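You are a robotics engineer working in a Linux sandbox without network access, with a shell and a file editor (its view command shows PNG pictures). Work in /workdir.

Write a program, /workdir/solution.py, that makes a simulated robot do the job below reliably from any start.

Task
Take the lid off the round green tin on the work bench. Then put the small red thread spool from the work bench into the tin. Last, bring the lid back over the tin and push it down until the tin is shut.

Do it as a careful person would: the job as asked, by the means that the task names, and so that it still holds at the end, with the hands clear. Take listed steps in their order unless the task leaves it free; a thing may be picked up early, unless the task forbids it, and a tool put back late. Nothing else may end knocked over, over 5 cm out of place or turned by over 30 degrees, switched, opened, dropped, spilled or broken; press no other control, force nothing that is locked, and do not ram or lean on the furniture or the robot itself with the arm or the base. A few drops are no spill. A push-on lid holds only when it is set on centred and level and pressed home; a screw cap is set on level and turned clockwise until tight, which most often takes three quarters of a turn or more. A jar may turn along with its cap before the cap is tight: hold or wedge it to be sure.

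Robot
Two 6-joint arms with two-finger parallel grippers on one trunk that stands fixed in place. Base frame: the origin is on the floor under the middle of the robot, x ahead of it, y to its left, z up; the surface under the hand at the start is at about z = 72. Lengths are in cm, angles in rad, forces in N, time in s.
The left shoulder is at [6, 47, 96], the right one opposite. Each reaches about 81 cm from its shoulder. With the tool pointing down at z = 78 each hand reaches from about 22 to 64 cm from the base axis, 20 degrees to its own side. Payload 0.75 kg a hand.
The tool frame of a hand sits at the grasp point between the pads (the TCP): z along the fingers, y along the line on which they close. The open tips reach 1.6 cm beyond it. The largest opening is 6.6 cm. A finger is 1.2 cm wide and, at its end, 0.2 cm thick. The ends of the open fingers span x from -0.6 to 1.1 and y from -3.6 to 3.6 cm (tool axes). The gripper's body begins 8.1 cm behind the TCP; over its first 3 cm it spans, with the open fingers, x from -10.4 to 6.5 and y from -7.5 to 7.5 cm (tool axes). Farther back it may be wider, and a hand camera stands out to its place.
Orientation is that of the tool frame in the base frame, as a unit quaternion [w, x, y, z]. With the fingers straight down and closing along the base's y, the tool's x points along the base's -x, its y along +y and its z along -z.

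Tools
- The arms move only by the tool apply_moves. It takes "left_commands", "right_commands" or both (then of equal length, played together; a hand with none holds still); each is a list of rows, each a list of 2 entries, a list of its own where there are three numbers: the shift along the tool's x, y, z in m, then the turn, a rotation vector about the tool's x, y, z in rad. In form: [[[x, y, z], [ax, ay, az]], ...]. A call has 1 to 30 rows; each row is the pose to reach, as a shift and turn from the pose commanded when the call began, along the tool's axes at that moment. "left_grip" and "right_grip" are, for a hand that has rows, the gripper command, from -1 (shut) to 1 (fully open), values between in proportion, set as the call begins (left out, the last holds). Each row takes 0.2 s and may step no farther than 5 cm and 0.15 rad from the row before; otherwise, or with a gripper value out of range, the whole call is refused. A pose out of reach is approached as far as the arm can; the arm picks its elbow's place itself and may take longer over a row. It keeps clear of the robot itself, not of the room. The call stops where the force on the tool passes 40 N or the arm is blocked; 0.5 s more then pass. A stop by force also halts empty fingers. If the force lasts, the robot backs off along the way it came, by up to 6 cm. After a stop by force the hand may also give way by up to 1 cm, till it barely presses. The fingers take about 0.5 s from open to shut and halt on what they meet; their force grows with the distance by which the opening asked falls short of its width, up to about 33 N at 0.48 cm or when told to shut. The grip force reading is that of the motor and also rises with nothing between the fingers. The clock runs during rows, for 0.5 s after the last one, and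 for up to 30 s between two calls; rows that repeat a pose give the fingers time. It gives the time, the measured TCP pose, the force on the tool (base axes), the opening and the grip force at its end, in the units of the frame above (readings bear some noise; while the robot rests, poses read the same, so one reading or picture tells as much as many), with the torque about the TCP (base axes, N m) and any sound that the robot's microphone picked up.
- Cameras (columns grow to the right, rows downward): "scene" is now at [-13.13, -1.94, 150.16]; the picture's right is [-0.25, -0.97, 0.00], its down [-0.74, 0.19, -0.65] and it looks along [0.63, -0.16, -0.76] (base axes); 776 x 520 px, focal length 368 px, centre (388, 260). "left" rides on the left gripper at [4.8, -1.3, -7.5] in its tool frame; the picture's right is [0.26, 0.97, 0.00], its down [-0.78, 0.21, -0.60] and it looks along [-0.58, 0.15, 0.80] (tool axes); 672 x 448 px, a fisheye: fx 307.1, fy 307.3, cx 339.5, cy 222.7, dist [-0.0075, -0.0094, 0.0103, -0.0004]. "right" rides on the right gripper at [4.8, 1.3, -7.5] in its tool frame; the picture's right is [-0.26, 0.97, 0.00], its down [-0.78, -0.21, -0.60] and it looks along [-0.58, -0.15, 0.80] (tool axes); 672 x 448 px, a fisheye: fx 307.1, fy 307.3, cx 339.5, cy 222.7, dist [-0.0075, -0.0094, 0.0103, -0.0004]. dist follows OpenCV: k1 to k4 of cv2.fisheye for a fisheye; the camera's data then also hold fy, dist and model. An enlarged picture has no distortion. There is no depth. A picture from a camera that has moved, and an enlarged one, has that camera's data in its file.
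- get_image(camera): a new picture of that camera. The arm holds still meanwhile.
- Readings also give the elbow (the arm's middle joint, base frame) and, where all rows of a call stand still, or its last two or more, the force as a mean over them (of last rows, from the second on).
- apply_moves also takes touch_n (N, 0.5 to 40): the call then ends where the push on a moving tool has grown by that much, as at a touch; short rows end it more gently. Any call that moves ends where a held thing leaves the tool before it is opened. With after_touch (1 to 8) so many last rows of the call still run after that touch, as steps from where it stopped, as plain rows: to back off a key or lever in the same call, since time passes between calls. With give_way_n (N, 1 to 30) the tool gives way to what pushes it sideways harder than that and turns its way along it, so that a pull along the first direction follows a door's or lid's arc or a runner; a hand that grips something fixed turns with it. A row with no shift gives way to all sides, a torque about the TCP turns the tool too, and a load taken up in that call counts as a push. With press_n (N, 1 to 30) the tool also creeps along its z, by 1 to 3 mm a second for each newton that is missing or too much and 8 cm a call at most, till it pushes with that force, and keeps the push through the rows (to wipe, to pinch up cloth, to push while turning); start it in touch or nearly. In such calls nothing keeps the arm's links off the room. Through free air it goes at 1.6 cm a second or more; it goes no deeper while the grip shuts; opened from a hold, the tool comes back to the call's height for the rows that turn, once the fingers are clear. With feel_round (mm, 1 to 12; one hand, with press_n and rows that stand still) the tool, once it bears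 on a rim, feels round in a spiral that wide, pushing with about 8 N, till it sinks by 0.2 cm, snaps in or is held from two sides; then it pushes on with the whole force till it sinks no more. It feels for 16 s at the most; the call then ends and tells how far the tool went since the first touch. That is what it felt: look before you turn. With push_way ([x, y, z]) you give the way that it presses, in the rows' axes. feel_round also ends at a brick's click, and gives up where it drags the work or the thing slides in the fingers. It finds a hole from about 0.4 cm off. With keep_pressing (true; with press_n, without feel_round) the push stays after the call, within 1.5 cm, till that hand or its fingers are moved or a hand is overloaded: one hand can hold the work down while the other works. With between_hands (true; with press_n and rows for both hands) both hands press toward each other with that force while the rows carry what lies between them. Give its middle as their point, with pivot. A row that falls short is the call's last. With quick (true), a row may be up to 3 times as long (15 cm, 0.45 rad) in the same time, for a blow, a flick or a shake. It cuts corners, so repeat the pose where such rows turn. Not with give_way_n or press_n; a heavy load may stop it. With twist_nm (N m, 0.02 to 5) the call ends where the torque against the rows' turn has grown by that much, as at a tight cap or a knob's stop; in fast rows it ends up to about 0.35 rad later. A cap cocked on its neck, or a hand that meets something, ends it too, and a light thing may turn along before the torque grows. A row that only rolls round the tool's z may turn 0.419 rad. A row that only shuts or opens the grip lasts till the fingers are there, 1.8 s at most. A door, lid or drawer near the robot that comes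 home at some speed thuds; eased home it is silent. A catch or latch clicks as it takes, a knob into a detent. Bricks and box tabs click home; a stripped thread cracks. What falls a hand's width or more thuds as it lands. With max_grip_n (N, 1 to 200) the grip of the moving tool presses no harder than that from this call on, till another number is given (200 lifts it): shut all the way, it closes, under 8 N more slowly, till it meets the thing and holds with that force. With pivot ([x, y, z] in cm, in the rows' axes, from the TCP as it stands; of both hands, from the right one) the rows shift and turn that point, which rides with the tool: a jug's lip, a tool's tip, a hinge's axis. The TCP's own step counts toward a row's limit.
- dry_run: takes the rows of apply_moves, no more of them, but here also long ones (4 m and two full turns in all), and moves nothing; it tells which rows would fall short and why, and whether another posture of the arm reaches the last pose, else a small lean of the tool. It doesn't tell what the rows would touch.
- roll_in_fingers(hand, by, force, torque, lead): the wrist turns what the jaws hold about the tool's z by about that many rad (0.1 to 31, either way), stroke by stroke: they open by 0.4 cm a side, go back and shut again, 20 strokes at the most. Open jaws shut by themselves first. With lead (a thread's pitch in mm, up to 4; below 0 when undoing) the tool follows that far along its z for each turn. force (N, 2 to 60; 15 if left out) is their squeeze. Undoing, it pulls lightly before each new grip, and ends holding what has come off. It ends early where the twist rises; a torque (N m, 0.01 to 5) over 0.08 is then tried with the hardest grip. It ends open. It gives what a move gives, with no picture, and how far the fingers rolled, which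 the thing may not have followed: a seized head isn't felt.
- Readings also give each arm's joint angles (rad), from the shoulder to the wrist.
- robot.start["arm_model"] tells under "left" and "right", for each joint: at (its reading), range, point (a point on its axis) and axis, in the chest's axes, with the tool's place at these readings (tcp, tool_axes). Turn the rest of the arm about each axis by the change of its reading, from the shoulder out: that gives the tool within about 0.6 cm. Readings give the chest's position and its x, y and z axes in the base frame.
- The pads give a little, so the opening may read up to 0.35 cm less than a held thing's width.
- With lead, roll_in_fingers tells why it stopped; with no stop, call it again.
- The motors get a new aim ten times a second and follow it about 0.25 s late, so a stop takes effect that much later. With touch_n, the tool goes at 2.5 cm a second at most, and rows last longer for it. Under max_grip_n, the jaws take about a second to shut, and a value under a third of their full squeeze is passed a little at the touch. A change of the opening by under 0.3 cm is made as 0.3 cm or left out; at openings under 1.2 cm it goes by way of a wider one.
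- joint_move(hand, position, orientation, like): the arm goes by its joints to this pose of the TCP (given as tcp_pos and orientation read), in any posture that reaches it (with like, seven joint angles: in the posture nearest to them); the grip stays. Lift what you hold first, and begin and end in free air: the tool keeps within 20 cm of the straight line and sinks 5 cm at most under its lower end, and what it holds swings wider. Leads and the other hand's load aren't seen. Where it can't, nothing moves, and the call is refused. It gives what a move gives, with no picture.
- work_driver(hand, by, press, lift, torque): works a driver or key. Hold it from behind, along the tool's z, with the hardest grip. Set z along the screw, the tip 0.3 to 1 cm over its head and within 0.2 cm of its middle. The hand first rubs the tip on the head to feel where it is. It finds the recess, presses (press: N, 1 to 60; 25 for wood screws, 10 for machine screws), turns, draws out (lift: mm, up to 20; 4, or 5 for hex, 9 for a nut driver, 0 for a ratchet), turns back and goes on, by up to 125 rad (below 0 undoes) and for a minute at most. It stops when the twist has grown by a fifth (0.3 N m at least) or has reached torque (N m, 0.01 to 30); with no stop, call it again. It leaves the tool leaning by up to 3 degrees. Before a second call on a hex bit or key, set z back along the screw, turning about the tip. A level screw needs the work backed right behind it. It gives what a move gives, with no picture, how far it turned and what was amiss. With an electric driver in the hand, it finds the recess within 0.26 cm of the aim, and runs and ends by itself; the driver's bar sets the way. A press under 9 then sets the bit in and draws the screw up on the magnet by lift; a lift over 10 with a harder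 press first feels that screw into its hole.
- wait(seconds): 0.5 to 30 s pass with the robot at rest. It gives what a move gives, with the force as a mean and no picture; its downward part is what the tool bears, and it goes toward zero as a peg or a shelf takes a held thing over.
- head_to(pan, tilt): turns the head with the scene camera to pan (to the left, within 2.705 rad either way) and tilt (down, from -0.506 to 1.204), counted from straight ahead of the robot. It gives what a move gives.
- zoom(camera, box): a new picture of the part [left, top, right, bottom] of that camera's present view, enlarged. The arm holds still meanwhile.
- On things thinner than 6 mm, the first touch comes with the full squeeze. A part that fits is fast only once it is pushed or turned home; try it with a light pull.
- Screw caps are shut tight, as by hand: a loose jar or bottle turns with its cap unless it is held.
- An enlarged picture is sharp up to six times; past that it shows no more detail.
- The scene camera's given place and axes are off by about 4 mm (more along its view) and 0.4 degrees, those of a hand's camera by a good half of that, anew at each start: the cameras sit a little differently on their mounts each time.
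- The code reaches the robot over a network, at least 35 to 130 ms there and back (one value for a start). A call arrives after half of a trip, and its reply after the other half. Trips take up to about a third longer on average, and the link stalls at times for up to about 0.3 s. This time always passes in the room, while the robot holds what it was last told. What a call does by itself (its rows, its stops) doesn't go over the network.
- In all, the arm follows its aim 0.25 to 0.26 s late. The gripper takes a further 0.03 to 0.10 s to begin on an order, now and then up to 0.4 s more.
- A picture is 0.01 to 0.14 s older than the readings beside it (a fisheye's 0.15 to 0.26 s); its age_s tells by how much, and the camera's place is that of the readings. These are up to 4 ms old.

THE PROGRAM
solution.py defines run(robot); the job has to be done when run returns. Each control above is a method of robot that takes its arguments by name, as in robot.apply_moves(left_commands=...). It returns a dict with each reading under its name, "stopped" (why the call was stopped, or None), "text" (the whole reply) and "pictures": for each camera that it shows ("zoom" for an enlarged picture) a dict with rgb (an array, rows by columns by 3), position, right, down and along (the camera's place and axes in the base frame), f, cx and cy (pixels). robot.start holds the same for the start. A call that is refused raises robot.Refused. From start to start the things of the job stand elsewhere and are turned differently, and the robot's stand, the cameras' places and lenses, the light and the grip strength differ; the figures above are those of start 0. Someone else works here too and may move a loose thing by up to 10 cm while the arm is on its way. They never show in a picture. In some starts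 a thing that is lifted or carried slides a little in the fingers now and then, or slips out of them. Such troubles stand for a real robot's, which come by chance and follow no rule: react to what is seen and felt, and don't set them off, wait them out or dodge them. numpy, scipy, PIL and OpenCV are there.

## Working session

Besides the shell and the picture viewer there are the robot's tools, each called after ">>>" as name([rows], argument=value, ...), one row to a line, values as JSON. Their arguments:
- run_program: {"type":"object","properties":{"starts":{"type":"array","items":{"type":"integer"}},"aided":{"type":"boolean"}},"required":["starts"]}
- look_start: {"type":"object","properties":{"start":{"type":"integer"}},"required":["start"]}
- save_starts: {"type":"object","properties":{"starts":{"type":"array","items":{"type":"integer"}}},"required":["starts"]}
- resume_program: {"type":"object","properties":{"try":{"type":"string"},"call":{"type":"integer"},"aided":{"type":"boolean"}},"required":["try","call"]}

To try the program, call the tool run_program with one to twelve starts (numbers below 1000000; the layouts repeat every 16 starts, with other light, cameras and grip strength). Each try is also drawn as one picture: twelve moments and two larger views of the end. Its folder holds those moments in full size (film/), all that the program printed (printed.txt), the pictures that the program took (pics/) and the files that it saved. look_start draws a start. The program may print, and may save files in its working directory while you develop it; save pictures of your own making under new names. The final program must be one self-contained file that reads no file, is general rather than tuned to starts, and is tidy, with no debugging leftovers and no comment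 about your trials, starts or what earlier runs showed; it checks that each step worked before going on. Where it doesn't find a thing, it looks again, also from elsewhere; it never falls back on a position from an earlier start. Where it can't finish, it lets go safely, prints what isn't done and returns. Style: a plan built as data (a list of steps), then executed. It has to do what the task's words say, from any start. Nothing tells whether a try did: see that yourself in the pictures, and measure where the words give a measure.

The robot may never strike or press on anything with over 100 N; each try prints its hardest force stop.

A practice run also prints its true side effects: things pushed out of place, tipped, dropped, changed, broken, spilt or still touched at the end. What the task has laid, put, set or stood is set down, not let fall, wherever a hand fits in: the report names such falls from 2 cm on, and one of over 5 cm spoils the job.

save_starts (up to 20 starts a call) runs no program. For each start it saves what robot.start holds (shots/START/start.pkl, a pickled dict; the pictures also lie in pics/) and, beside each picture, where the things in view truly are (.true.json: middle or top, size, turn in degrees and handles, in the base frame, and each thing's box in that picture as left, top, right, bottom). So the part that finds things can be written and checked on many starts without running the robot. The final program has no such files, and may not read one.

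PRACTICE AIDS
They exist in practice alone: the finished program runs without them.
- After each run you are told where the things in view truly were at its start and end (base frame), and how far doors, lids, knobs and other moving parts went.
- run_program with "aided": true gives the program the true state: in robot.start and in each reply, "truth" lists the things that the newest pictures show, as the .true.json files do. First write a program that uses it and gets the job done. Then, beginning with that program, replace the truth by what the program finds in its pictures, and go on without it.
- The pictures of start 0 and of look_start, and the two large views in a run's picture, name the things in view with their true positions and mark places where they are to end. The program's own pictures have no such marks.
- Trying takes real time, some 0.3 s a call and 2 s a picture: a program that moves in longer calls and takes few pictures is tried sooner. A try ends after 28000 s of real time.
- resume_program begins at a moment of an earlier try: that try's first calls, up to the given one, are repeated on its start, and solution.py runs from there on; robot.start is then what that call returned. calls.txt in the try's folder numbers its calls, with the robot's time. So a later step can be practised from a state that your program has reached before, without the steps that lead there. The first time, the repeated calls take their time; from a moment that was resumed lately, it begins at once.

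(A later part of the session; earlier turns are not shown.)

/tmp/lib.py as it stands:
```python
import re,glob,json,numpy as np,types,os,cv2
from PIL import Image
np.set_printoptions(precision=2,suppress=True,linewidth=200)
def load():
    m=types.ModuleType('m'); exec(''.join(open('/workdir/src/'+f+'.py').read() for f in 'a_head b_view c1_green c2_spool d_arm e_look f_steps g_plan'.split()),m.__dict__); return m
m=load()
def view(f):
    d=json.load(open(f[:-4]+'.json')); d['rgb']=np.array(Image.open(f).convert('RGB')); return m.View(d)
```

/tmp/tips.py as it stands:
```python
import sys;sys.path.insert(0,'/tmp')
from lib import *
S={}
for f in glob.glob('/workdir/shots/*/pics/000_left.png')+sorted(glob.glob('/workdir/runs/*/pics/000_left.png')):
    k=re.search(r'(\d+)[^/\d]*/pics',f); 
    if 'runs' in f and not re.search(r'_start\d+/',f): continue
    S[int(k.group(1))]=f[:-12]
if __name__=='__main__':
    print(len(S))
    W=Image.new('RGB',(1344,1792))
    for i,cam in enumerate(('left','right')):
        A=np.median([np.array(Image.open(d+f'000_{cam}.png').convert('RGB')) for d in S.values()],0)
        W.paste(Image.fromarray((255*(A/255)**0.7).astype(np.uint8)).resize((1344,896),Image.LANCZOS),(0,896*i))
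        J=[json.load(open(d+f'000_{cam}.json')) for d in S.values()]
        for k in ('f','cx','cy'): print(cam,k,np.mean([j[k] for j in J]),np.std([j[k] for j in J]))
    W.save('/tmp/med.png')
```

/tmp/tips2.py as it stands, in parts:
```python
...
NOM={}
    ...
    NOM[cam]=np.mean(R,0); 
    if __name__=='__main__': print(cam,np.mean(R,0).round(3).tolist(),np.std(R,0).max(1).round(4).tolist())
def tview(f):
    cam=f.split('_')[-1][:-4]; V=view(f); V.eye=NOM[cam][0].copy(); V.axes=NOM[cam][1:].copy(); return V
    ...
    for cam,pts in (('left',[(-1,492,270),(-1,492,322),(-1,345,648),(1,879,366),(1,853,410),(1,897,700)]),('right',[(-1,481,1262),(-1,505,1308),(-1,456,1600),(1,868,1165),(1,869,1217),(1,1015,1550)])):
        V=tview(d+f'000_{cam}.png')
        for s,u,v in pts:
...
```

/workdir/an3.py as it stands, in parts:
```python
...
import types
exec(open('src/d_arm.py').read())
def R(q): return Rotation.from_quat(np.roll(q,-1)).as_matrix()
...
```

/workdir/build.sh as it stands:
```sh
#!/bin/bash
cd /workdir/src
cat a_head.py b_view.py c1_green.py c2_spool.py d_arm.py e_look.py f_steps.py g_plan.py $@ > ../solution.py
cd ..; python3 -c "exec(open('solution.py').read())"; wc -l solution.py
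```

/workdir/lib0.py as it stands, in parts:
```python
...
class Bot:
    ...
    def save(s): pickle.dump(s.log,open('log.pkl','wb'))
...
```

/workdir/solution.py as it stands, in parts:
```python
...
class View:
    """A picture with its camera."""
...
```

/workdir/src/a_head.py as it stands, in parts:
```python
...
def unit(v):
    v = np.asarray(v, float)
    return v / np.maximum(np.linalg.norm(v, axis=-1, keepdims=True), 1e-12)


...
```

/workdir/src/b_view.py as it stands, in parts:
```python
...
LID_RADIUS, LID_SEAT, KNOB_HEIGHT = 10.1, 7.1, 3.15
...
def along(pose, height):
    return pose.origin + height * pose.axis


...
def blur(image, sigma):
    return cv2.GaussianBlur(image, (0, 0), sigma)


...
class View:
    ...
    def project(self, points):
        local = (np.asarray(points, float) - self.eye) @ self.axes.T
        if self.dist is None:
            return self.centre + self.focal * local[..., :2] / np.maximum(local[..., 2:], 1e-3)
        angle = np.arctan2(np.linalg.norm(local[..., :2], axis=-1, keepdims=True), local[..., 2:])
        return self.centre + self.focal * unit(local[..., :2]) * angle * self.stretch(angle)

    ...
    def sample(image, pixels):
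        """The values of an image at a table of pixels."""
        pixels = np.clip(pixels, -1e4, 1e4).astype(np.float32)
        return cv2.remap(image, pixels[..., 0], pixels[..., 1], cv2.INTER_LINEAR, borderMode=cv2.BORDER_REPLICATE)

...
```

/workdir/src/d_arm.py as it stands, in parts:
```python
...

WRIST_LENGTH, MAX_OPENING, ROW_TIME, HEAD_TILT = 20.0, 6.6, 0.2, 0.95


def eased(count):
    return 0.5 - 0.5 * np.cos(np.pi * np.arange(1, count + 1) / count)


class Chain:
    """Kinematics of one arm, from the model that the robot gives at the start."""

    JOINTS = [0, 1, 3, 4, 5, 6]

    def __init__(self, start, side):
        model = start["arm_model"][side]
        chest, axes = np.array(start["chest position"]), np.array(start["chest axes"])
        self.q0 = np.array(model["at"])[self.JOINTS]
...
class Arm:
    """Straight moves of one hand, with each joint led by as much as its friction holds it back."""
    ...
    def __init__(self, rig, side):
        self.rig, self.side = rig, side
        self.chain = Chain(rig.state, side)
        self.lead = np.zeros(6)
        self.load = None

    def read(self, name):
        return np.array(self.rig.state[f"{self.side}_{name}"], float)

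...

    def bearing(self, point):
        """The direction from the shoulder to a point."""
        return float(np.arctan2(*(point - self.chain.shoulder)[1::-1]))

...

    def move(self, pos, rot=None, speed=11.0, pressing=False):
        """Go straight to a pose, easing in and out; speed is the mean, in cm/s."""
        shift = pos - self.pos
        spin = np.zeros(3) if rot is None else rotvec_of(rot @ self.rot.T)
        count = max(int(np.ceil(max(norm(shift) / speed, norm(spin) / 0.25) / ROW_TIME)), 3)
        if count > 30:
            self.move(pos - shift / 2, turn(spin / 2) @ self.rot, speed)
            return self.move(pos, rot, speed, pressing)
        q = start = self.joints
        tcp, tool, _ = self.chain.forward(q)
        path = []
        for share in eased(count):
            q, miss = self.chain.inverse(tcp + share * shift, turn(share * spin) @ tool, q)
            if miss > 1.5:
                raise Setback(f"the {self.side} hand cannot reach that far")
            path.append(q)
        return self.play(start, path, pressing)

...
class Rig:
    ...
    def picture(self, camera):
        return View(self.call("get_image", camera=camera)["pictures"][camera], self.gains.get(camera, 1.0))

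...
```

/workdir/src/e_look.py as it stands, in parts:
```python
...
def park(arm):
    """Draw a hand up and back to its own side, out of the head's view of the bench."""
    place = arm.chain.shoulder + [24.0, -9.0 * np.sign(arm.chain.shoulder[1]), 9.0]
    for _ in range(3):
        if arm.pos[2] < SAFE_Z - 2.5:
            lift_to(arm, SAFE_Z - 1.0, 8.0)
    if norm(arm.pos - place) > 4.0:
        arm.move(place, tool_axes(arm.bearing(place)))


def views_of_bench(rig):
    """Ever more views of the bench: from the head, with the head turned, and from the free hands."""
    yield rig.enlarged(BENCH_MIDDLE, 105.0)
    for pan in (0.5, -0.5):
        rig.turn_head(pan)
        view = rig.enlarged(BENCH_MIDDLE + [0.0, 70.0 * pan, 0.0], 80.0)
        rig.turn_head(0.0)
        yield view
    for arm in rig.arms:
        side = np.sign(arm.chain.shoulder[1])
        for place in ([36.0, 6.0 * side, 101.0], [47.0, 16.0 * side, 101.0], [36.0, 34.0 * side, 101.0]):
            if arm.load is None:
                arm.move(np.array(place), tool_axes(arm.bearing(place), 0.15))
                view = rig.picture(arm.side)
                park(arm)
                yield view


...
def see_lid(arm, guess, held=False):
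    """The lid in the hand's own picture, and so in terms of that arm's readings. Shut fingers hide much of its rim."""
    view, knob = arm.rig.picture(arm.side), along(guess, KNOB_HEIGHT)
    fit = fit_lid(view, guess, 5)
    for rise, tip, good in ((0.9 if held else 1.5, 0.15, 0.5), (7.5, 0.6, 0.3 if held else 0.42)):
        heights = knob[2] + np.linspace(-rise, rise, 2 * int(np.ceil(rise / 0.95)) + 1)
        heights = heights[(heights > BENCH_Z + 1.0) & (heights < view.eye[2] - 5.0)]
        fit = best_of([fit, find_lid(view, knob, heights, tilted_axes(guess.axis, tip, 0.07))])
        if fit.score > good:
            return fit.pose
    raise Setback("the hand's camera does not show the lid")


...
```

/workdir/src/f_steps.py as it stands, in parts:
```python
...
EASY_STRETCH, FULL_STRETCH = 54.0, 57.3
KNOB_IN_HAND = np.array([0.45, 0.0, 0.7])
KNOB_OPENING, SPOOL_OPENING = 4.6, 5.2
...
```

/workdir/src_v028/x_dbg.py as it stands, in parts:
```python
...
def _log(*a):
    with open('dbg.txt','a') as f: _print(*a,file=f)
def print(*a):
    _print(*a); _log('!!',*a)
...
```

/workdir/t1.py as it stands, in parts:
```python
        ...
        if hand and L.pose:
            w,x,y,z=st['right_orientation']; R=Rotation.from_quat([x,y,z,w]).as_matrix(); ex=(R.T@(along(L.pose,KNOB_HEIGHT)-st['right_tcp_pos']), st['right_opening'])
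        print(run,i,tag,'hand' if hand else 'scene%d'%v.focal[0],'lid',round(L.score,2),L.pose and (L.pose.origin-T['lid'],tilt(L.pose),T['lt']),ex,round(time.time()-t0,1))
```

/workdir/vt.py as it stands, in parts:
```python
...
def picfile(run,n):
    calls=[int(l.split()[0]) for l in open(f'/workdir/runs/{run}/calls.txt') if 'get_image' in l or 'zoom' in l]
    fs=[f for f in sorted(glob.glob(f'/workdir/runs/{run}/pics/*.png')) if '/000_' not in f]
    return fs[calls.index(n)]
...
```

```bash
cd /workdir; cat > /tmp/tips3.py <<'E'
import sys;sys.path.insert(0,'/tmp')
from tips2 import *
# shape: tip x front, tip x back, tip z, back-edge x at z=-3.5, outer-edge x,y at tip, outer-edge x,y at z=-2
P0=np.array([0.92,-0.17,1.5,-1.0,0.92,0.2,2.0,1.3])
def model(P,o=6.6,n=14):
    segs=[([P[0],0,P[2]],[P[1],0,P[2]],6),([P[1],0,P[2]],[P[3],0,-3.5],n),([P[6],P[7],-2.0],[P[4],P[5],P[2]],n)]
    pts=[];tan=[];sg=[]
    for s in (-1,1):
        for a,b,k in segs:
            t=np.linspace(.1,.9,k)[:,None]; a=np.array(a);b=np.array(b)
            pts.append((a+t*(b-a)+[0,o/2,0])*[1,s,1]); tan.append(np.tile(m.unit(b-a)*[1,s,1]*s,(k,1)))
    return np.vstack(pts),np.vstack(tan)
def geom(V,eye,P,o=6.6):
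    V.eye=eye; p,t=model(P,o); px=V.project(p); T=m.unit(V.project(p+.05*t)-px); return px,T[:,::-1]*[-1,1]
def rough(V,P,o=6.6):
    L=np.log(m.blur(V.rgb,1.5).max(-1)+20); e0=np.array([4.8,np.sign(V.eye[1])*1.3,-7.5]); px,N=geom(V,e0,P,o)
    g=np.mgrid[-.8:.81:.08,-.8:.81:.08,-1.2:1.21:.15].reshape(3,-1).T@V.axes
    q=V.project(model(P,o)[0]-g[:,None]); s=np.clip(V.sample(L,q+2.5*N)-V.sample(L,q-2.5*N),0,.4).mean(1)
    return e0+g[s.argmax()],s.max()
def edges(V,eye,P,o=6.6):
    px,N=geom(V,eye,P,o); off=np.arange(-5,5.1,.25); L=m.blur(V.rgb,1.).max(-1)
    c=V.sample(L,px[:,None]+off[None,:,None]*N[:,None]); d=c[:,8:]-c[:,:-8]; b=d.argmax(1)
    return px+off[4:-4][b][:,None]*N,N,d.max(1)>12
if __name__=='__main__':
    Vs=[(k,cam,tview(d+f'000_{cam}.png')) for k,d in sorted(S.items()) for cam in ('left','right')]
    P=P0.copy()
    for it in range(4):
        if it<2: R=[rough(V,P) for _,_,V in Vs]; E=[r[0] for r in R]; print('rough',np.percentile([r[1] for r in R],[0,5,50]))
        D=[edges(V,e,P) for (_,_,V),e in zip(Vs,E)]
        def res(x):
            P=x[:8];Es=x[8:].reshape(-1,3);o=[]
            for (k,cam,V),e,(ed,N,ok) in zip(Vs,Es,D):
                V.eye=e; o.append(np.r_[ok*((V.project(model(P)[0])-ed)*N).sum(1),(e-[4.8,1.3*(1 if cam=='right' else -1),-7.5])*1.0])
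            return np.r_[np.concatenate(o),3*(P[0]-P[4])*10]
        from scipy.sparse import lil_matrix
        n=len(model(P)[0])+3; J=lil_matrix((n*len(Vs)+1,8+3*len(Vs))); J[:,:8]=1
        for i in range(len(Vs)): J[i*n:(i+1)*n,8+3*i:11+3*i]=1
        r=least_squares(res,np.r_[P,np.ravel(E)],jac_sparsity=J,loss='cauchy',f_scale=1.0,max_nfev=30)
        P=r.x[:8];E=list(r.x[8:].reshape(-1,3)); print(P.round(3).tolist(),np.percentile(np.abs(r.fun),[50,90,97]))
    E=np.array(E); 
    for i in (0,1): print(E[i::2].mean(0),E[i::2].std(0),NOM[('left','right')[i]][0])
    pickle.dump((P,{(k,c):e for (k,c,_),e in zip(Vs,E)}),open('/tmp/eyes.pkl','wb'))
E
time python3 /tmp/tips3.py
```

```text
rough [0.31 0.34 0.35]
[0.905, 0.011, 1.736, -1.026, 0.982, 0.158, 1.909, 1.239] [0.42 2.3  3.71]
rough [0.35 0.37 0.39]
[0.826, 0.01, 1.722, -1.041, 0.978, 0.162, 1.861, 1.328] [0.41 2.59 3.88]
[0.82, 0.006, 1.717, -1.044, 0.988, 0.135, 1.838, 1.398] [0.39 2.64 4.  ]
[0.818, 0.007, 1.711, -1.051, 0.994, 0.124, 1.83, 1.422] [0.38 2.72 4.04]
[ 4.87 -1.21 -7.3 ] [0.2  0.15 0.28] [ 4.88 -1.3  -7.52]
[ 4.89  1.22 -7.29] [0.17 0.14 0.24] [ 4.58  1.32 -7.58]
real	1m51.566s
user	1m59.709s
sys	0m4.629s
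```

```bash
cd /workdir; cat > /tmp/tips4.py <<'E'
import sys;sys.path.insert(0,'/tmp')
from tips3 import *
P,E=pickle.load(open('/tmp/eyes.pkl','rb'))
out=[]
for k,cam in ((200,'right'),(202,'left')):
    V=tview(S[k]+f'000_{cam}.png'); px,N=geom(V,E[k,cam],P); ed,_,ok=edges(V,E[k,cam],P)
    im=cv2.resize(V.rgb.astype(np.uint8),None,fx=3,fy=3,interpolation=cv2.INTER_CUBIC)
    for p,e in zip(px,ed):
        cv2.circle(im,tuple(((p+.5)*3).astype(int).tolist()),3,(255,0,0),-1); cv2.circle(im,tuple(((e+.5)*3).astype(int).tolist()),2,(0,255,255),-1)
    out.append(im[330:1020,300:1750]); print(E[k,cam])
Image.fromarray(np.vstack(out)).save('/tmp/med.png')
for cam in ('left','right'):
    R=[]
    for k in S:
        V=tview(S[k]+f'000_{cam}.png'); px,N=geom(V,E[k,cam],P); ed,_,ok=edges(V,E[k,cam],P); R.append(((ed-px)*N).sum(1))
    print(np.median(R,0).round(1))
E
python3 /tmp/tips4.py
```

```text
[ 4.63  1.32 -6.67]
[ 4.84 -1.36 -7.44]
[ 2.3  2.4  2.3  2.3  2.5  2.4  1.8  1.3  0.8  0.5  0.2 -0.2 -0.8 -1.2 -1.8 -2.2 -2.7 -3.5 -4.  -4.   0.2  0.2  0.1  0.2  0.   0.   0.   0.   0.   0.   0.   0.   0.   0.  -0.3 -0.3 -0.3 -0.3 -0.3
 -0.3 -0.2 -0.2  0.   0.   0.   0.   0.   0.   0.   0.2  0.2  0.2  0.2  0.3 -0.2  0.  -0.2 -0.2  0.   0.   0.   0.   0.   0.   0.   0.   0.   0. ]
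[-0.3 -0.5 -0.3 -0.4 -0.4 -0.3 -0.3 -0.2 -0.2 -0.2  0.   0.   0.   0.   0.2  0.2  0.3  0.3  0.4  0.5 -0.2 -0.2  0.   0.   0.   0.   0.   0.   0.   0.   0.   0.   0.   0.   2.7  2.5  2.7  2.7  2.7
  2.7  1.8  1.5  1.   0.5  0.2 -0.3 -0.8 -1.2 -1.8 -2.3 -3.  -3.5 -4.  -4.   0.2  0.2  0.   0.   0.   0.   0.   0.   0.   0.   0.   0.   0.  -0.2]
```

View /tmp/med.png

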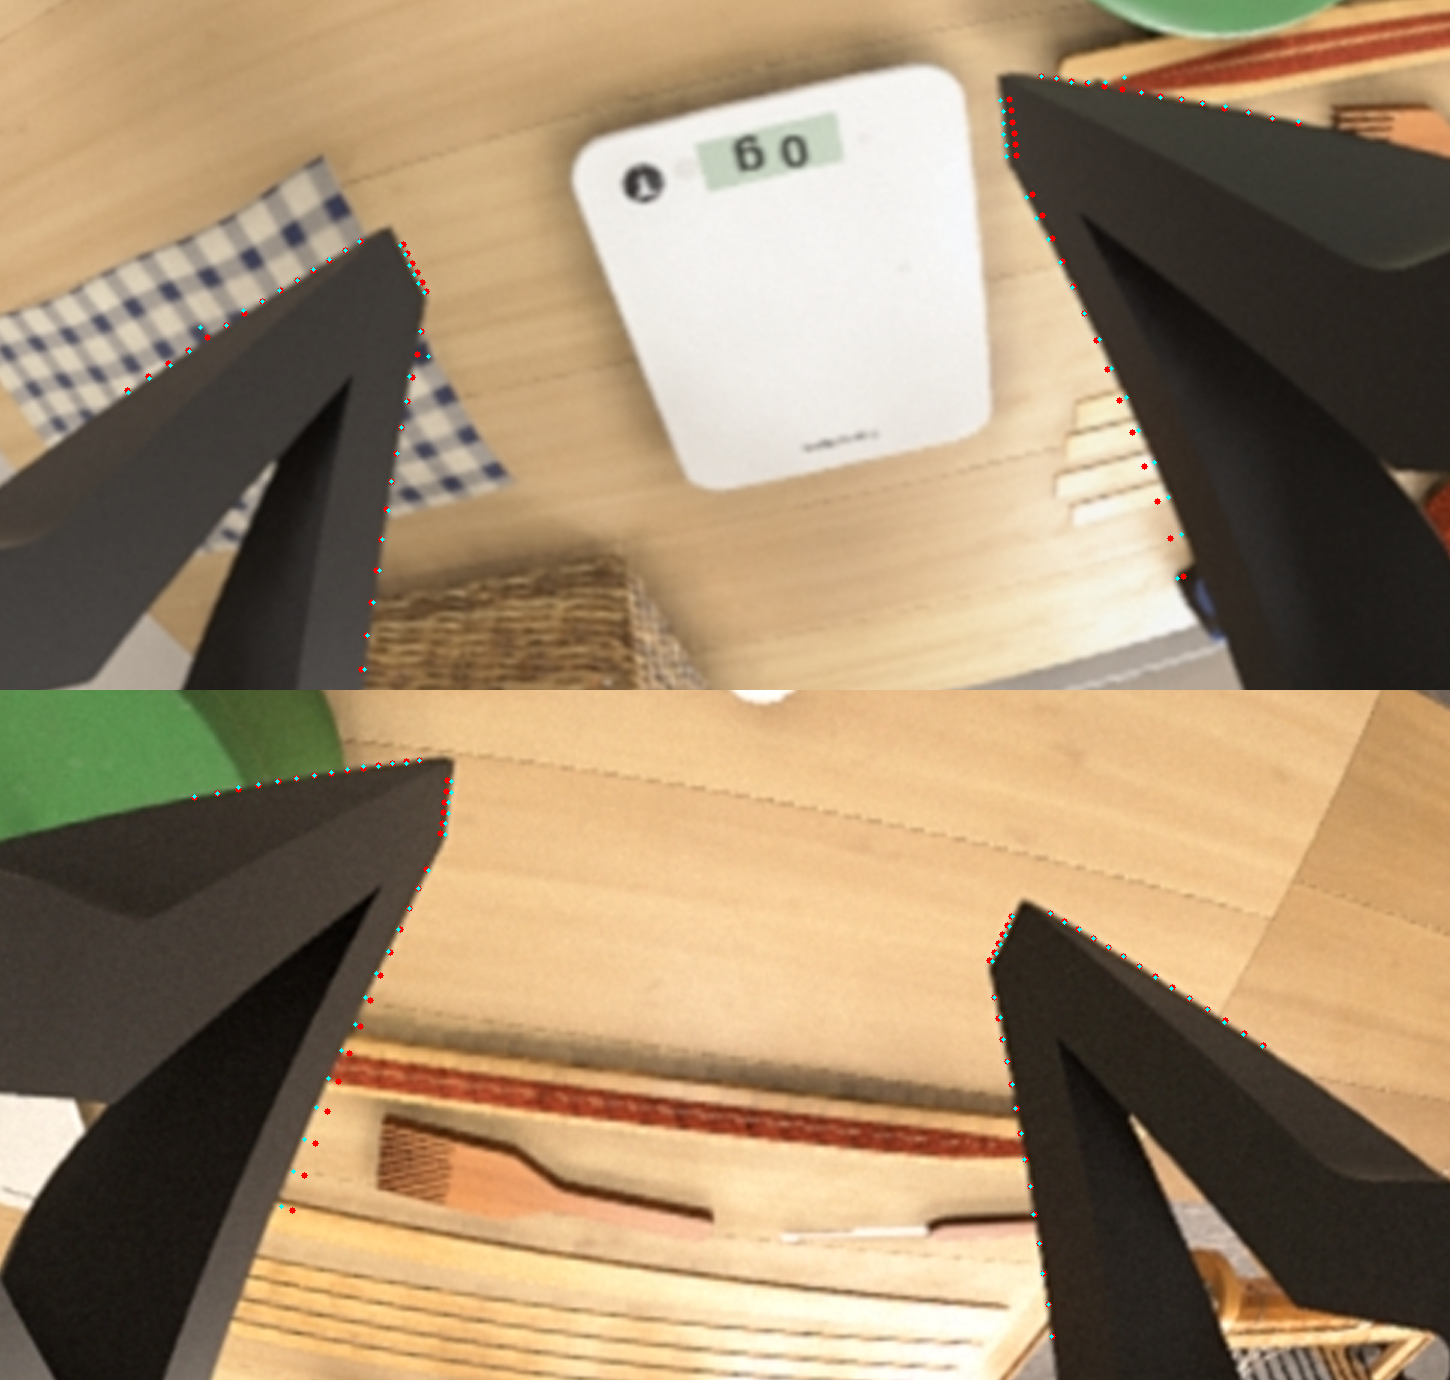

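```bash
cd /workdir; python3 - <<'E'
s=open('/tmp/tips3.py').read()
s=s.replace("P0=np.array([0.92,-0.17,1.5,-1.0,0.92,0.2,2.0,1.3])","P0=np.array([0.95,-0.05,1.6,-1.0,0.1,0.15,1.85,1.4])")
s=s.replace("[P[3],0,-3.5]","[P[3],P[4],-3.5]").replace("[P[4],P[5],P[2]]","[P[0],P[5],P[2]]").replace("3*(P[0]-P[4])*10","0*P[0]")
s=s.replace("for k,d in sorted(S.items())","for k,d in sorted(S.items())").replace("max_nfev=30","max_nfev=25,x_scale='jac'").replace("range(4)","range(3)")
open('/tmp/tips3.py','w').write(s)
E
python3 /tmp/tips3.py; python3 /tmp/tips4.py; python3 - <<'E'
import sys;sys.path.insert(0,'/tmp')
from lib import *
from scipy.spatial.transform import Rotation
d='/workdir/runs/028_start109'
C=[json.loads(l) for l in open(d+'/calls.jsonl')]
calls=[l.split() for l in open(d+'/calls.txt')]
ns=[int(c[0]) for c in calls if c[3]=='get_image']
fs=sorted(f for f in glob.glob(d+'/pics/*.json') if '000_' not in f and 'zoom' not in f and 'true' not in f)
for n,f in zip(ns,fs):
    cam=f.split('_')[-1][:-5]
    if cam=='scene': continue
    r=[c for c in C if c['n']<n][-1]['r']; p=json.load(open(f))
    rot=Rotation.from_quat(np.roll(r[cam+'_orientation'],-1)).as_matrix()
    print(n,cam,(np.array(p['position'])-r[cam+'_tcp_pos'])@rot,np.array(p['along'])@rot)
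E
```

```text
rough [0.35 0.38 0.4 ]
[1.012, 0.006, 1.574, -1.296, 0.231, 0.212, 1.843, 1.372] [0.36 1.21 1.83]
rough [0.36 0.39 0.4 ]
[1.02, 0.011, 1.56, -1.418, 0.304, 0.21, 1.837, 1.415] [0.32 0.98 1.59]
[1.016, 0.024, 1.567, -1.526, 0.365, 0.222, 1.823, 1.463] [0.29 0.79 1.17]
[ 4.94 -1.25 -7.52] [0.2  0.15 0.26] [ 4.88 -1.3  -7.52]
[ 4.96  1.27 -7.52] [0.18 0.14 0.25] [ 4.58  1.32 -7.58]
[ 4.7   1.36 -6.87]
[ 4.89 -1.39 -7.58]
[ 0.5  0.7  0.7  0.7  0.7  0.8  0.5  0.5  0.2  0.2  0.2  0.   0.   0.  -0.2 -0.2 -0.3 -0.5 -0.5 -0.5  0.5  0.4  0.3  0.3  0.3  0.2  0.2  0.2  0.2  0.2  0.   0.2  0.   0.  -0.3 -0.3 -0.2 -0.3 -0.2
 -0.3 -0.5 -0.2 -0.2 -0.2  0.   0.   0.   0.2  0.   0.2  0.3  0.3  0.5  0.5 -0.3 -0.3 -0.3 -0.3 -0.3 -0.2 -0.2 -0.2 -0.2 -0.2  0.  -0.2  0.  -0.2]
[-0.2 -0.3 -0.2 -0.2 -0.3 -0.3 -0.3 -0.3 -0.2 -0.2 -0.2  0.   0.   0.   0.2  0.2  0.4  0.5  0.5  0.7 -0.3 -0.3 -0.3 -0.2 -0.2 -0.2 -0.2 -0.2 -0.1  0.   0.   0.   0.   0.   0.7  0.8  0.8  0.8  1.
  0.8  0.5  0.3  0.3  0.2  0.   0.   0.   0.  -0.2 -0.3 -0.5 -0.5 -0.7 -0.7  0.5  0.3  0.3  0.3  0.2  0.2  0.2  0.2  0.2  0.   0.2  0.2  0.   0. ]
11 right [ 4.58  1.34 -7.59] [-0.58 -0.15  0.8 ]
13 right [ 4.59  1.32 -7.56] [-0.58 -0.15  0.8 ]
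15 right [ 4.58  1.3  -7.55] [-0.58 -0.15  0.8 ]
17 right [ 4.58  1.29 -7.57] [-0.58 -0.15  0.8 ]
21 right [ 4.6   1.33 -7.59] [-0.58 -0.15  0.8 ]
24 right [ 4.59  1.33 -7.57] [-0.58 -0.15  0.8 ]
41 left [ 4.86 -1.31 -7.5 ] [-0.58  0.15  0.8 ]
43 left [ 4.86 -1.3  -7.5 ] [-0.58  0.15  0.8 ]
45 left [ 4.86 -1.31 -7.5 ] [-0.58  0.15  0.8 ]
50 left [ 4.88 -1.32 -7.51] [-0.58  0.15  0.8 ]
53 left [ 4.82 -1.3  -7.52] [-0.58  0.15  0.8 ]
68 right [ 4.59  1.34 -7.58] [-0.58 -0.15  0.8 ]
70 right [ 4.59  1.29 -7.59] [-0.58 -0.15  0.8 ]
72 right [ 4.59  1.31 -7.58] [-0.58 -0.15  0.8 ]
75 right [ 4.6   1.35 -7.61] [-0.58 -0.15  0.8 ]
78 right [ 4.59  1.31 -7.58] [-0.58 -0.15  0.8 ]
80 right [ 4.6   1.3  -7.57] [-0.58 -0.15  0.8 ]
```

```bash
cd /workdir; cat > /tmp/tips5.py <<'E'
import sys;sys.path.insert(0,'/tmp')
from tips3 import *
P,E=pickle.load(open('/tmp/eyes.pkl','rb'))
Vs={k:tview(S[k[0]]+f'000_{k[1]}.png') for k in E}
for it in range(6):
    A=np.zeros((8,8));b=np.zeros(8);keep={};allr=[]
    for k,V in Vs.items():
        ed,N,ok=edges(V,E[k],P)
        def r(x): V.eye=E[k]+x[8:]; return ok*((V.project(model(P+x[:8])[0])-ed)*N).sum(1)
        r0=r(np.zeros(11)); J=np.array([(r(.01*e)-r0)/.01 for e in np.eye(11)]).T; w=1/np.sqrt(1+r0**2); allr+=list(r0); J=J*w[:,None]; r0=r0*w
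        Je=np.linalg.pinv(J[:,8:]); Q=np.eye(len(r0))-J[:,8:]@Je; A+=J[:,:8].T@Q@J[:,:8]; b+=J[:,:8].T@Q@r0; keep[k]=(Je,J,r0)
    A[0,0]+=1e9;A[2,2]+=1e9
    dP=-np.linalg.solve(A,b); P=P+dP
    for k,(Je,J,r0) in keep.items(): E[k]=E[k]-Je@(r0+J[:,:8]@dP)
    dx=4.8-np.mean([e[0] for e in E.values()]); P[[0,1,3,6]]+=dx
    for k in E: E[k]=E[k]+[dx,0,0]
    print(P.round(3).tolist(),np.percentile(np.abs(allr),[50,90,97]))
for c in ('left','right'): X=np.array([e for k,e in E.items() if k[1]==c]); print(X.mean(0),X.std(0),X.min(0),X.max(0))
pickle.dump((P,E),open('/tmp/eyes.pkl','wb'))
# other openings
for s in (102,105,107,109,111):
    d=f'/workdir/runs/028_start{s}'
    C=[json.loads(l) for l in open(d+'/calls.jsonl')]
    ns=[int(c[0]) for c in map(str.split,open(d+'/calls.txt')) if c[3]=='get_image']
    fs=sorted(f for f in glob.glob(d+'/pics/*.png') if '000_' not in f and 'zoom' not in f)
    for n,f in list(zip(ns,fs))[2:6]:
        o=[c for c in C if c['n']<n][-1]['r']['right_opening']; V=tview(f); e,sc=rough(V,P,o)
        for _ in range(3):
            ed,N,ok=edges(V,e,P,o)
            def r(x): V.eye=x; return ok*((V.project(model(P,o)[0])-ed)*N).sum(1)
            q=least_squares(r,e,loss='cauchy'); e=q.x
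        print(s,o,'finger shift',E[s,'right']-e,np.percentile(np.abs(q.fun),[50,90]))
E
python3 /tmp/tips5.py
```

```text
[0.831, -0.127, 1.567, -1.914, 0.487, 0.315, 1.588, 1.725] [0.25 0.75 1.25]
[0.826, -0.125, 1.567, -1.961, 0.51, 0.328, 1.566, 1.796] [0.25 0.5  0.75]
[0.828, -0.125, 1.567, -1.967, 0.513, 0.324, 1.561, 1.811] [0.25 0.5  0.75]
[0.827, -0.125, 1.567, -1.97, 0.515, 0.325, 1.561, 1.812] [0.25 0.5  0.75]
[0.827, -0.125, 1.567, -1.97, 0.515, 0.325, 1.561, 1.811] [0.25 0.5  0.75]
[0.827, -0.125, 1.567, -1.97, 0.515, 0.326, 1.561, 1.812] [0.25 0.5  0.75]
[ 4.79 -1.28 -7.54] [0.2  0.16 0.26] [ 4.32 -1.61 -8.21] [ 5.43 -0.89 -6.56]
[ 4.81  1.29 -7.54] [0.19 0.15 0.25] [ 4.23  0.89 -8.06] [ 5.25  1.66 -6.89]
102 4.59 finger shift [-0.   -0.01 -0.01] [0.23 0.48]
102 4.59 finger shift [-0.   -0.01 -0.  ] [0.21 0.48]
102 1.99 finger shift [ 0.22  0.09 -0.6 ] [0.45 1.03]
102 1.99 finger shift [ 0.19  0.08 -0.52] [0.32 1.18]
105 4.59 finger shift [ 0.01 -0.   -0.03] [0.22 0.51]
105 4.62 finger shift [-0.02 -0.01  0.03] [0.22 0.48]
105 1.92 finger shift [ 0.1   0.05 -0.33] [0.26 1.68]
105 1.92 finger shift [ 0.09  0.05 -0.31] [0.32 2.03]
107 4.61 finger shift [-0.01 -0.01  0.01] [0.2  0.46]
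107 4.61 finger shift [-0.01 -0.01  0.01] [0.22 0.49]
107 2.0 finger shift [ 0.11  0.04 -0.32] [0.34 1.42]
107 2.0 finger shift [ 0.1   0.04 -0.31] [0.37 1.02]
109 4.6 finger shift [-0.   -0.01  0.01] [0.22 0.34]
109 4.6 finger shift [-0.01 -0.01  0.01] [0.22 0.3 ]
109 2.0 finger shift [ 0.29  0.13 -0.84] [0.5  0.93]
109 2.0 finger shift [ 0.29  0.13 -0.84] [0.52 1.03]
111 4.6 finger shift [-0.01 -0.01 -0.  ] [0.24 0.48]
111 4.6 finger shift [ 0.24  0.19 -0.58] [0.39 4.1 ]
111 1.98 finger shift [ 0.18  0.09 -0.52] [0.5  1.33]
111 1.98 finger shift [ 0.2   0.09 -0.57] [0.53 1.69]
```

```bash
cd /workdir; python3 - <<'E'
def sub(f,pairs):
    s=open('src/'+f).read()
    for a,b in pairs:
        assert s.count(a)==1,(f,a)
        s=s.replace(a,b)
    open('src/'+f,'w').write(s)
sub('d_arm.py',[("""0.2, 0.95
""","""0.2, 0.95

# The outline of a finger as its camera sees it, in the tool's axes, with y counted from the pad.
FINGER_CORNERS = np.array([[1.56, 1.81, -2.0], [0.83, 0.33, 1.57], [0.83, 0.0, 1.57], [-0.125, 0.0, 1.57],
                           [-1.97, 0.515, -3.5]])
"""),
("""    def move(self, pos, rot=None""",'''    def camera_error(self, view):
        """How far the hand's camera sits from its given place, in the tool's axes, going by its dark fingers' edges."""
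        stations = np.r_[np.linspace(0.1, 0.9, 14), np.linspace(2.1, 2.9, 6), np.linspace(3.1, 3.9, 14)]
        edges = np.diff(FINGER_CORNERS, axis=0)[stations.astype(int)]
        finger = FINGER_CORNERS[stations.astype(int)] + edges * (stations % 1)[:, None] + [0, self.read("opening") / 2, 0]
        points = self.pos + np.vstack([finger, finger * [1, -1, 1]]) @ self.rot.T
        ahead = points + 0.01 * np.vstack([edges, edges * [-1, 1, -1]]) @ self.rot.T
        normals = unit(view.project(ahead) - view.project(points))[:, ::-1] * [-1, 1]
        cube, error = (np.indices((17, 17, 17)).reshape(3, -1).T - 8) * [1, 1, 2] @ view.axes, np.zeros(3)
        for step, gap in ((0.1, 2.5), (0.03, 1.2), (0.01, 1.0)):
            light, pixels = blur(view.rgb, gap).max(-1), view.project(points - error - step * cube[:, None])
            rise = view.sample(light, pixels + gap * normals) - view.sample(light, pixels - gap * normals)
            error = error + step * cube[np.sqrt(np.maximum(rise, 0.0)).mean(1).argmax()]
        return self.rot.T @ error

    def move(self, pos, rot=None''')])
E
cat > /tmp/tips6.py <<'E'
import sys;sys.path.insert(0,'/tmp')
from tips3 import *
import time
from multiprocessing import Pool
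P,E=pickle.load(open('/tmp/eyes.pkl','rb'))
def est(a):
    f,o,k,aug=a
    V=tview(f); arm=types.SimpleNamespace(pos=np.zeros(3),rot=np.eye(3),read=lambda n:o)
    if aug: V.rgb=np.clip(m.blur(V.rgb,1.1)*0.7+np.random.default_rng(0).normal(0,6,V.rgb.shape),0,255).astype(np.float32)
    t=time.time(); e=V.eye+m.Arm.camera_error(arm,V); return np.r_[e-E[k],time.time()-t]
for name,jobs in (('start',[(S[k[0]]+f'000_{k[1]}.png',6.6,k,0) for k in E]),('aug',[(S[k[0]]+f'000_{k[1]}.png',6.6,k,1) for k in E]),('lid',[(f'/workdir/runs/028_start{s}/pics/0{n}_right.png',4.6,(s,'right'),0) for s in range(102,112) for n in (13,15,17)])):
    with Pool(os.cpu_count()) as Q: R=np.array(Q.map(est,jobs))
    print(name,len(R),R.mean(0).round(3).tolist(),R.std(0).round(3).tolist(),np.abs(R).max(0),jobs[np.abs(R[:,:3]).max(1).argmax()][0])
E
python3 /tmp/tips6.py
```

```text
start 236 [0.001, -0.001, -0.0, 0.155] [0.015, 0.019, 0.056, 0.005] [0.22 0.29 0.84 0.18] /workdir/shots/14/pics/000_left.png
aug 236 [0.002, -0.001, -0.0, 0.157] [0.014, 0.019, 0.055, 0.007] [0.21 0.28 0.82 0.17] /workdir/shots/14/pics/000_left.png
lid 30 [0.002, 0.006, 0.01, 0.152] [0.006, 0.003, 0.02, 0.004] [0.01 0.01 0.04 0.16] /workdir/runs/028_start108/pics/013_right.png
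```

```bash
cd /workdir; cat > /tmp/tips7.py <<'E'
import sys;sys.path.insert(0,'/tmp')
from tips3 import *
P,E=pickle.load(open('/tmp/eyes.pkl','rb'))
V=tview(S[14]+'000_left.png'); arm=types.SimpleNamespace(pos=np.zeros(3),rot=np.eye(3),read=lambda n:6.6)
e=V.eye+m.Arm.camera_error(arm,V); print(e,E[14,'left'])
im=cv2.resize(V.rgb.astype(np.uint8),None,fx=3,fy=3,interpolation=cv2.INTER_CUBIC)
for ee,c in ((e,(0,255,255)),(E[14,'left'],(255,0,0))):
    for p in geom(V,ee,P)[0]: cv2.circle(im,tuple(((p+.5)*3).astype(int).tolist()),3,c,-1)
Image.fromarray(im[330:1020,300:1750]).save('/tmp/med.png')
# early slips against camera error
for d in sorted(glob.glob('/workdir/runs/02[5-9]*')):
    s=int(d.split('start')[-1]); n=open(d+'/printed.txt').read().count('lid slipped')
    o=re.findall(r'grip r .* o ([12]\.\d+)',open(d+'/dbg.txt').read()) if os.path.exists(d+'/dbg.txt') else ''
    k=np.array([.45,0,.7])+E[s,'right']-NOM['right'][0]
    if n or k[0]>0.9 or k[2]>1.05: print(d[14:],'slips',n,'true knob in hand',k,o)
E
python3 /tmp/tips7.py
```

```text
[ 4.55 -1.47 -7.4 ] [ 4.33 -1.18 -6.56]
025_start80 slips 0 true knob in hand [1.08 0.08 0.45] ['1.92', '1.92']
025_start81 slips 0 true knob in hand [ 0.92 -0.05  0.7 ] ['1.89', '2.18', '2.0']
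025_start82 slips 0 true knob in hand [ 0.97 -0.15  0.43] ['1.87', '2.27', '2.0']
025_start86 slips 2 true knob in hand [0.64 0.26 0.85] ['2.0', '2.23', '1.97', '2.0', '2.0']
025_start87 slips 0 true knob in hand [ 0.94 -0.14  0.49] ['2.0', '2.26', '1.89']
025_start88 slips 2 true knob in hand [ 0.53 -0.11  0.48] ['1.89', '2.22', '2.0', '2.0', '2.0']
026_start91 slips 1 true knob in hand [ 0.81 -0.11  0.78] ['1.98', '1.98']
028_start104 slips 2 true knob in hand [ 0.54 -0.13  1.4 ] ['2.01', '2.29', '1.92', '1.89', '2.01']
028_start106 slips 1 true knob in hand [ 0.67 -0.27  0.68] ['1.97', '2.3', '1.99', '1.99']
028_start107 slips 0 true knob in hand [0.93 0.34 0.68] ['2.0', '2.0']
028_start108 slips 2 true knob in hand [ 0.4  -0.19  1.07] ['2.0', '2.0', '2.0', '1.98']
028_start111 slips 0 true knob in hand [0.61 0.09 1.08] ['1.98', '2.0']
028_start69 slips 2 true knob in hand [ 0.92 -0.02  0.48] ['1.86', '2.0', '2.0', '2.0']
029_start200 slips 9 true knob in hand [0.41 0.07 1.39] 
029_start201 slips 0 true knob in hand [ 0.79 -0.05  1.11] 
029_start203 slips 0 true knob in hand [ 1.11 -0.03  0.35] 
029_start205 slips 2 true knob in hand [ 0.51 -0.13  0.76] 
029_start206 slips 2 true knob in hand [1.07 0.09 0.47] 
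029_start211 slips 1 true knob in hand [ 0.66 -0.    0.78] 
```

View /tmp/med.png

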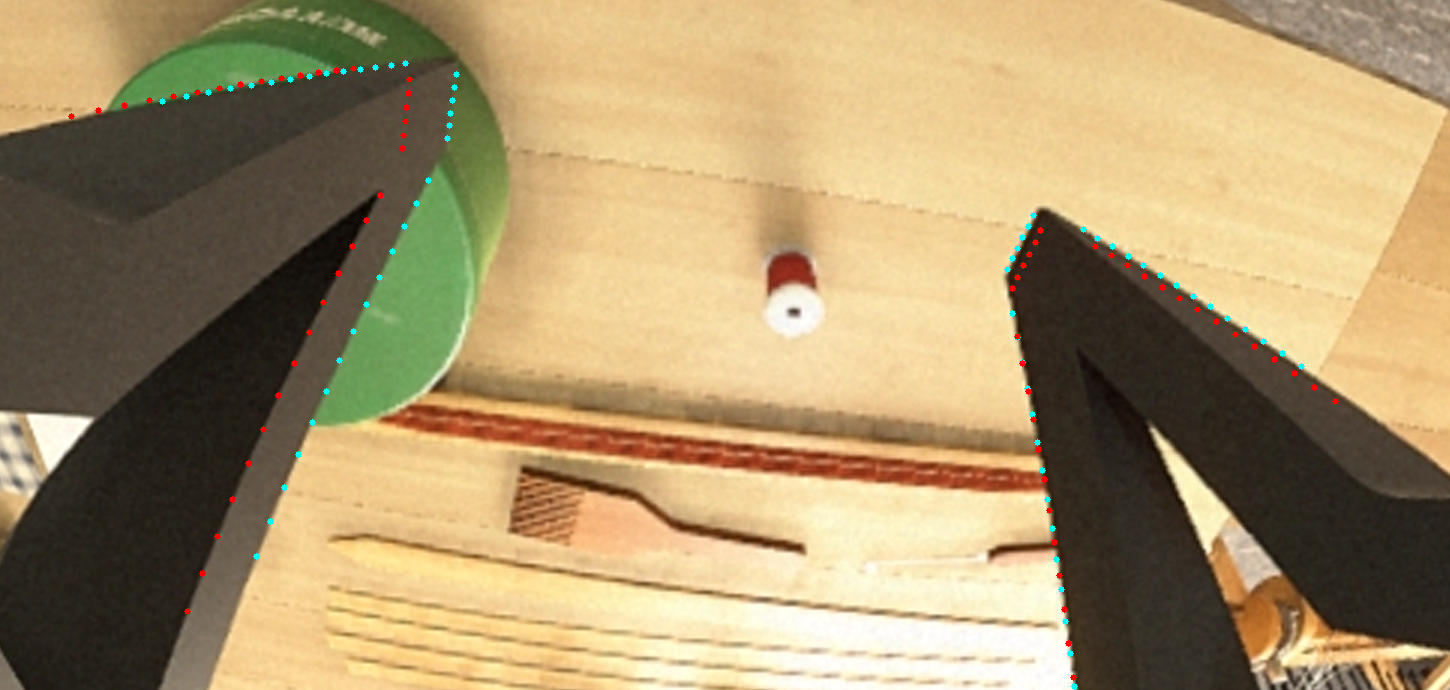

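```bash
cd /workdir; python3 - <<'E'
def sub(f,pairs):
    s=open('src/'+f).read()
    for a,b in pairs:
        assert s.count(a)>=1,(f,a)
        s=s.replace(a,b)
    open('src/'+f,'w').write(s)
s=open('src/d_arm.py').read()
a=s.index('    def camera_error'); b=s.index('    def move(self')
s=s[:a]+s[b:]
s=s.replace('''class Chain:''','''def camera_error(view, pos, rot, opening):
    """How far a hand's camera sits from its given place, in the tool's axes, going by the edges of the dark fingers."""
    stations = np.r_[np.linspace(0.1, 0.9, 14), np.linspace(2.1, 2.9, 6), np.linspace(3.1, 3.9, 14)]
    edges = np.diff(FINGER_CORNERS, axis=0)[stations.astype(int)]
    finger = FINGER_CORNERS[stations.astype(int)] + edges * (stations % 1)[:, None] + [0.0, opening / 2, 0.0]
    points = pos + np.vstack([finger, finger * [1, -1, 1]]) @ rot.T
    ahead = points + 0.01 * np.vstack([edges, edges * [-1, 1, -1]]) @ rot.T
    normals = unit(view.project(ahead) - view.project(points))[:, ::-1] * [-1, 1]
    shifts, error = (np.indices((17, 17, 17)).reshape(3, -1).T - 8) * [1, 1, 2] @ view.axes, np.zeros(3)
    for step, gap in ((0.1, 2.5), (0.03, 1.2), (0.01, 1.0)):
        light, pixels = blur(view.rgb, gap).max(-1), view.project(points - error - step * shifts[:, None])
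        rise = view.sample(light, pixels + gap * normals) - view.sample(light, pixels - gap * normals)
        error = error + step * shifts[np.sqrt(np.maximum(rise, 0.0)).mean(1).argmax()]
    return rot.T @ error


class Chain:''')
s=s.replace('''        self.load = None

    def read''','''        self.load = None
        self.camera_error = camera_error(View(rig.state["pictures"][side]), self.pos, self.rot, self.read("opening"))

    def read''')
s=s.replace('''    def bearing(self, point):''','''    def picture(self):
        view = self.rig.picture(self.side)
        view.eye += self.rot @ self.camera_error
        return view

    def bearing(self, point):''')
open('src/d_arm.py','w').write(s)
sub('e_look.py',[("arm.rig.picture(arm.side)","arm.picture()"),("rig.picture(arm.side)","arm.picture()")])
sub('f_steps.py',[("[0.45, 0.0, 0.7]","[0.45, 0.0, 0.65]")])
E
grep -n 'picture(' src/[a-g]*.py; ./build.sh; awk 'length>120' solution.py; ./build.sh x_dbg.py; python3 - <<'E'
import pickle,numpy as np
P,E=pickle.load(open('/tmp/eyes.pkl','rb'))
for c in ('left','right'):
    K=[k for k in E if k[1]==c and k[0]!=14]; X=np.array([E[k] for k in K])
    print(c,[(K[i][0],X[i].round(2).tolist()) for j in range(3) for i in (X[:,j].argmin(),X[:,j].argmax())])
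E
```

```text
src/d_arm.py:101:    def picture(self):
src/d_arm.py:102:        view = self.rig.picture(self.side)
src/d_arm.py:226:    def picture(self, camera):
src/d_arm.py:231:        self.head = self.picture("scene")
src/e_look.py:52:                view = arm.picture()
src/e_look.py:103:    view, knob = arm.picture(), along(guess, KNOB_HEIGHT)
src/e_look.py:115:    view = arm.picture()
src/e_look.py:127:    view, best = arm.picture(), Fit(None, 0.0)
1346 solution.py
1418 solution.py
left [(94, [4.32, -1.36, -7.42]), (95, [5.43, -1.22, -7.96]), (205, [4.64, -1.61, -7.65]), (207, [4.8, -0.89, -7.66]), (96, [5.24, -1.37, -8.21]), (19, [4.67, -1.03, -7.06])]
right [(15, [4.23, 1.38, -7.13]), (203, [5.25, 1.3, -7.94]), (103, [4.81, 0.89, -7.31]), (107, [5.06, 1.66, -7.61]), (207, [4.96, 1.54, -8.06]), (104, [4.67, 1.19, -6.89])]
```

```bash
cd /workdir; cat >> src/x_dbg.py <<'E'
_shl=see_held_lid
def see_held_lid(arm):
    r=_shl(arm); _log('  knob in hand',along(arm.load.pose,KNOB_HEIGHT),'cam',arm.camera_error); return r
E
./build.sh x_dbg.py
```

```text
1421 solution.py
```

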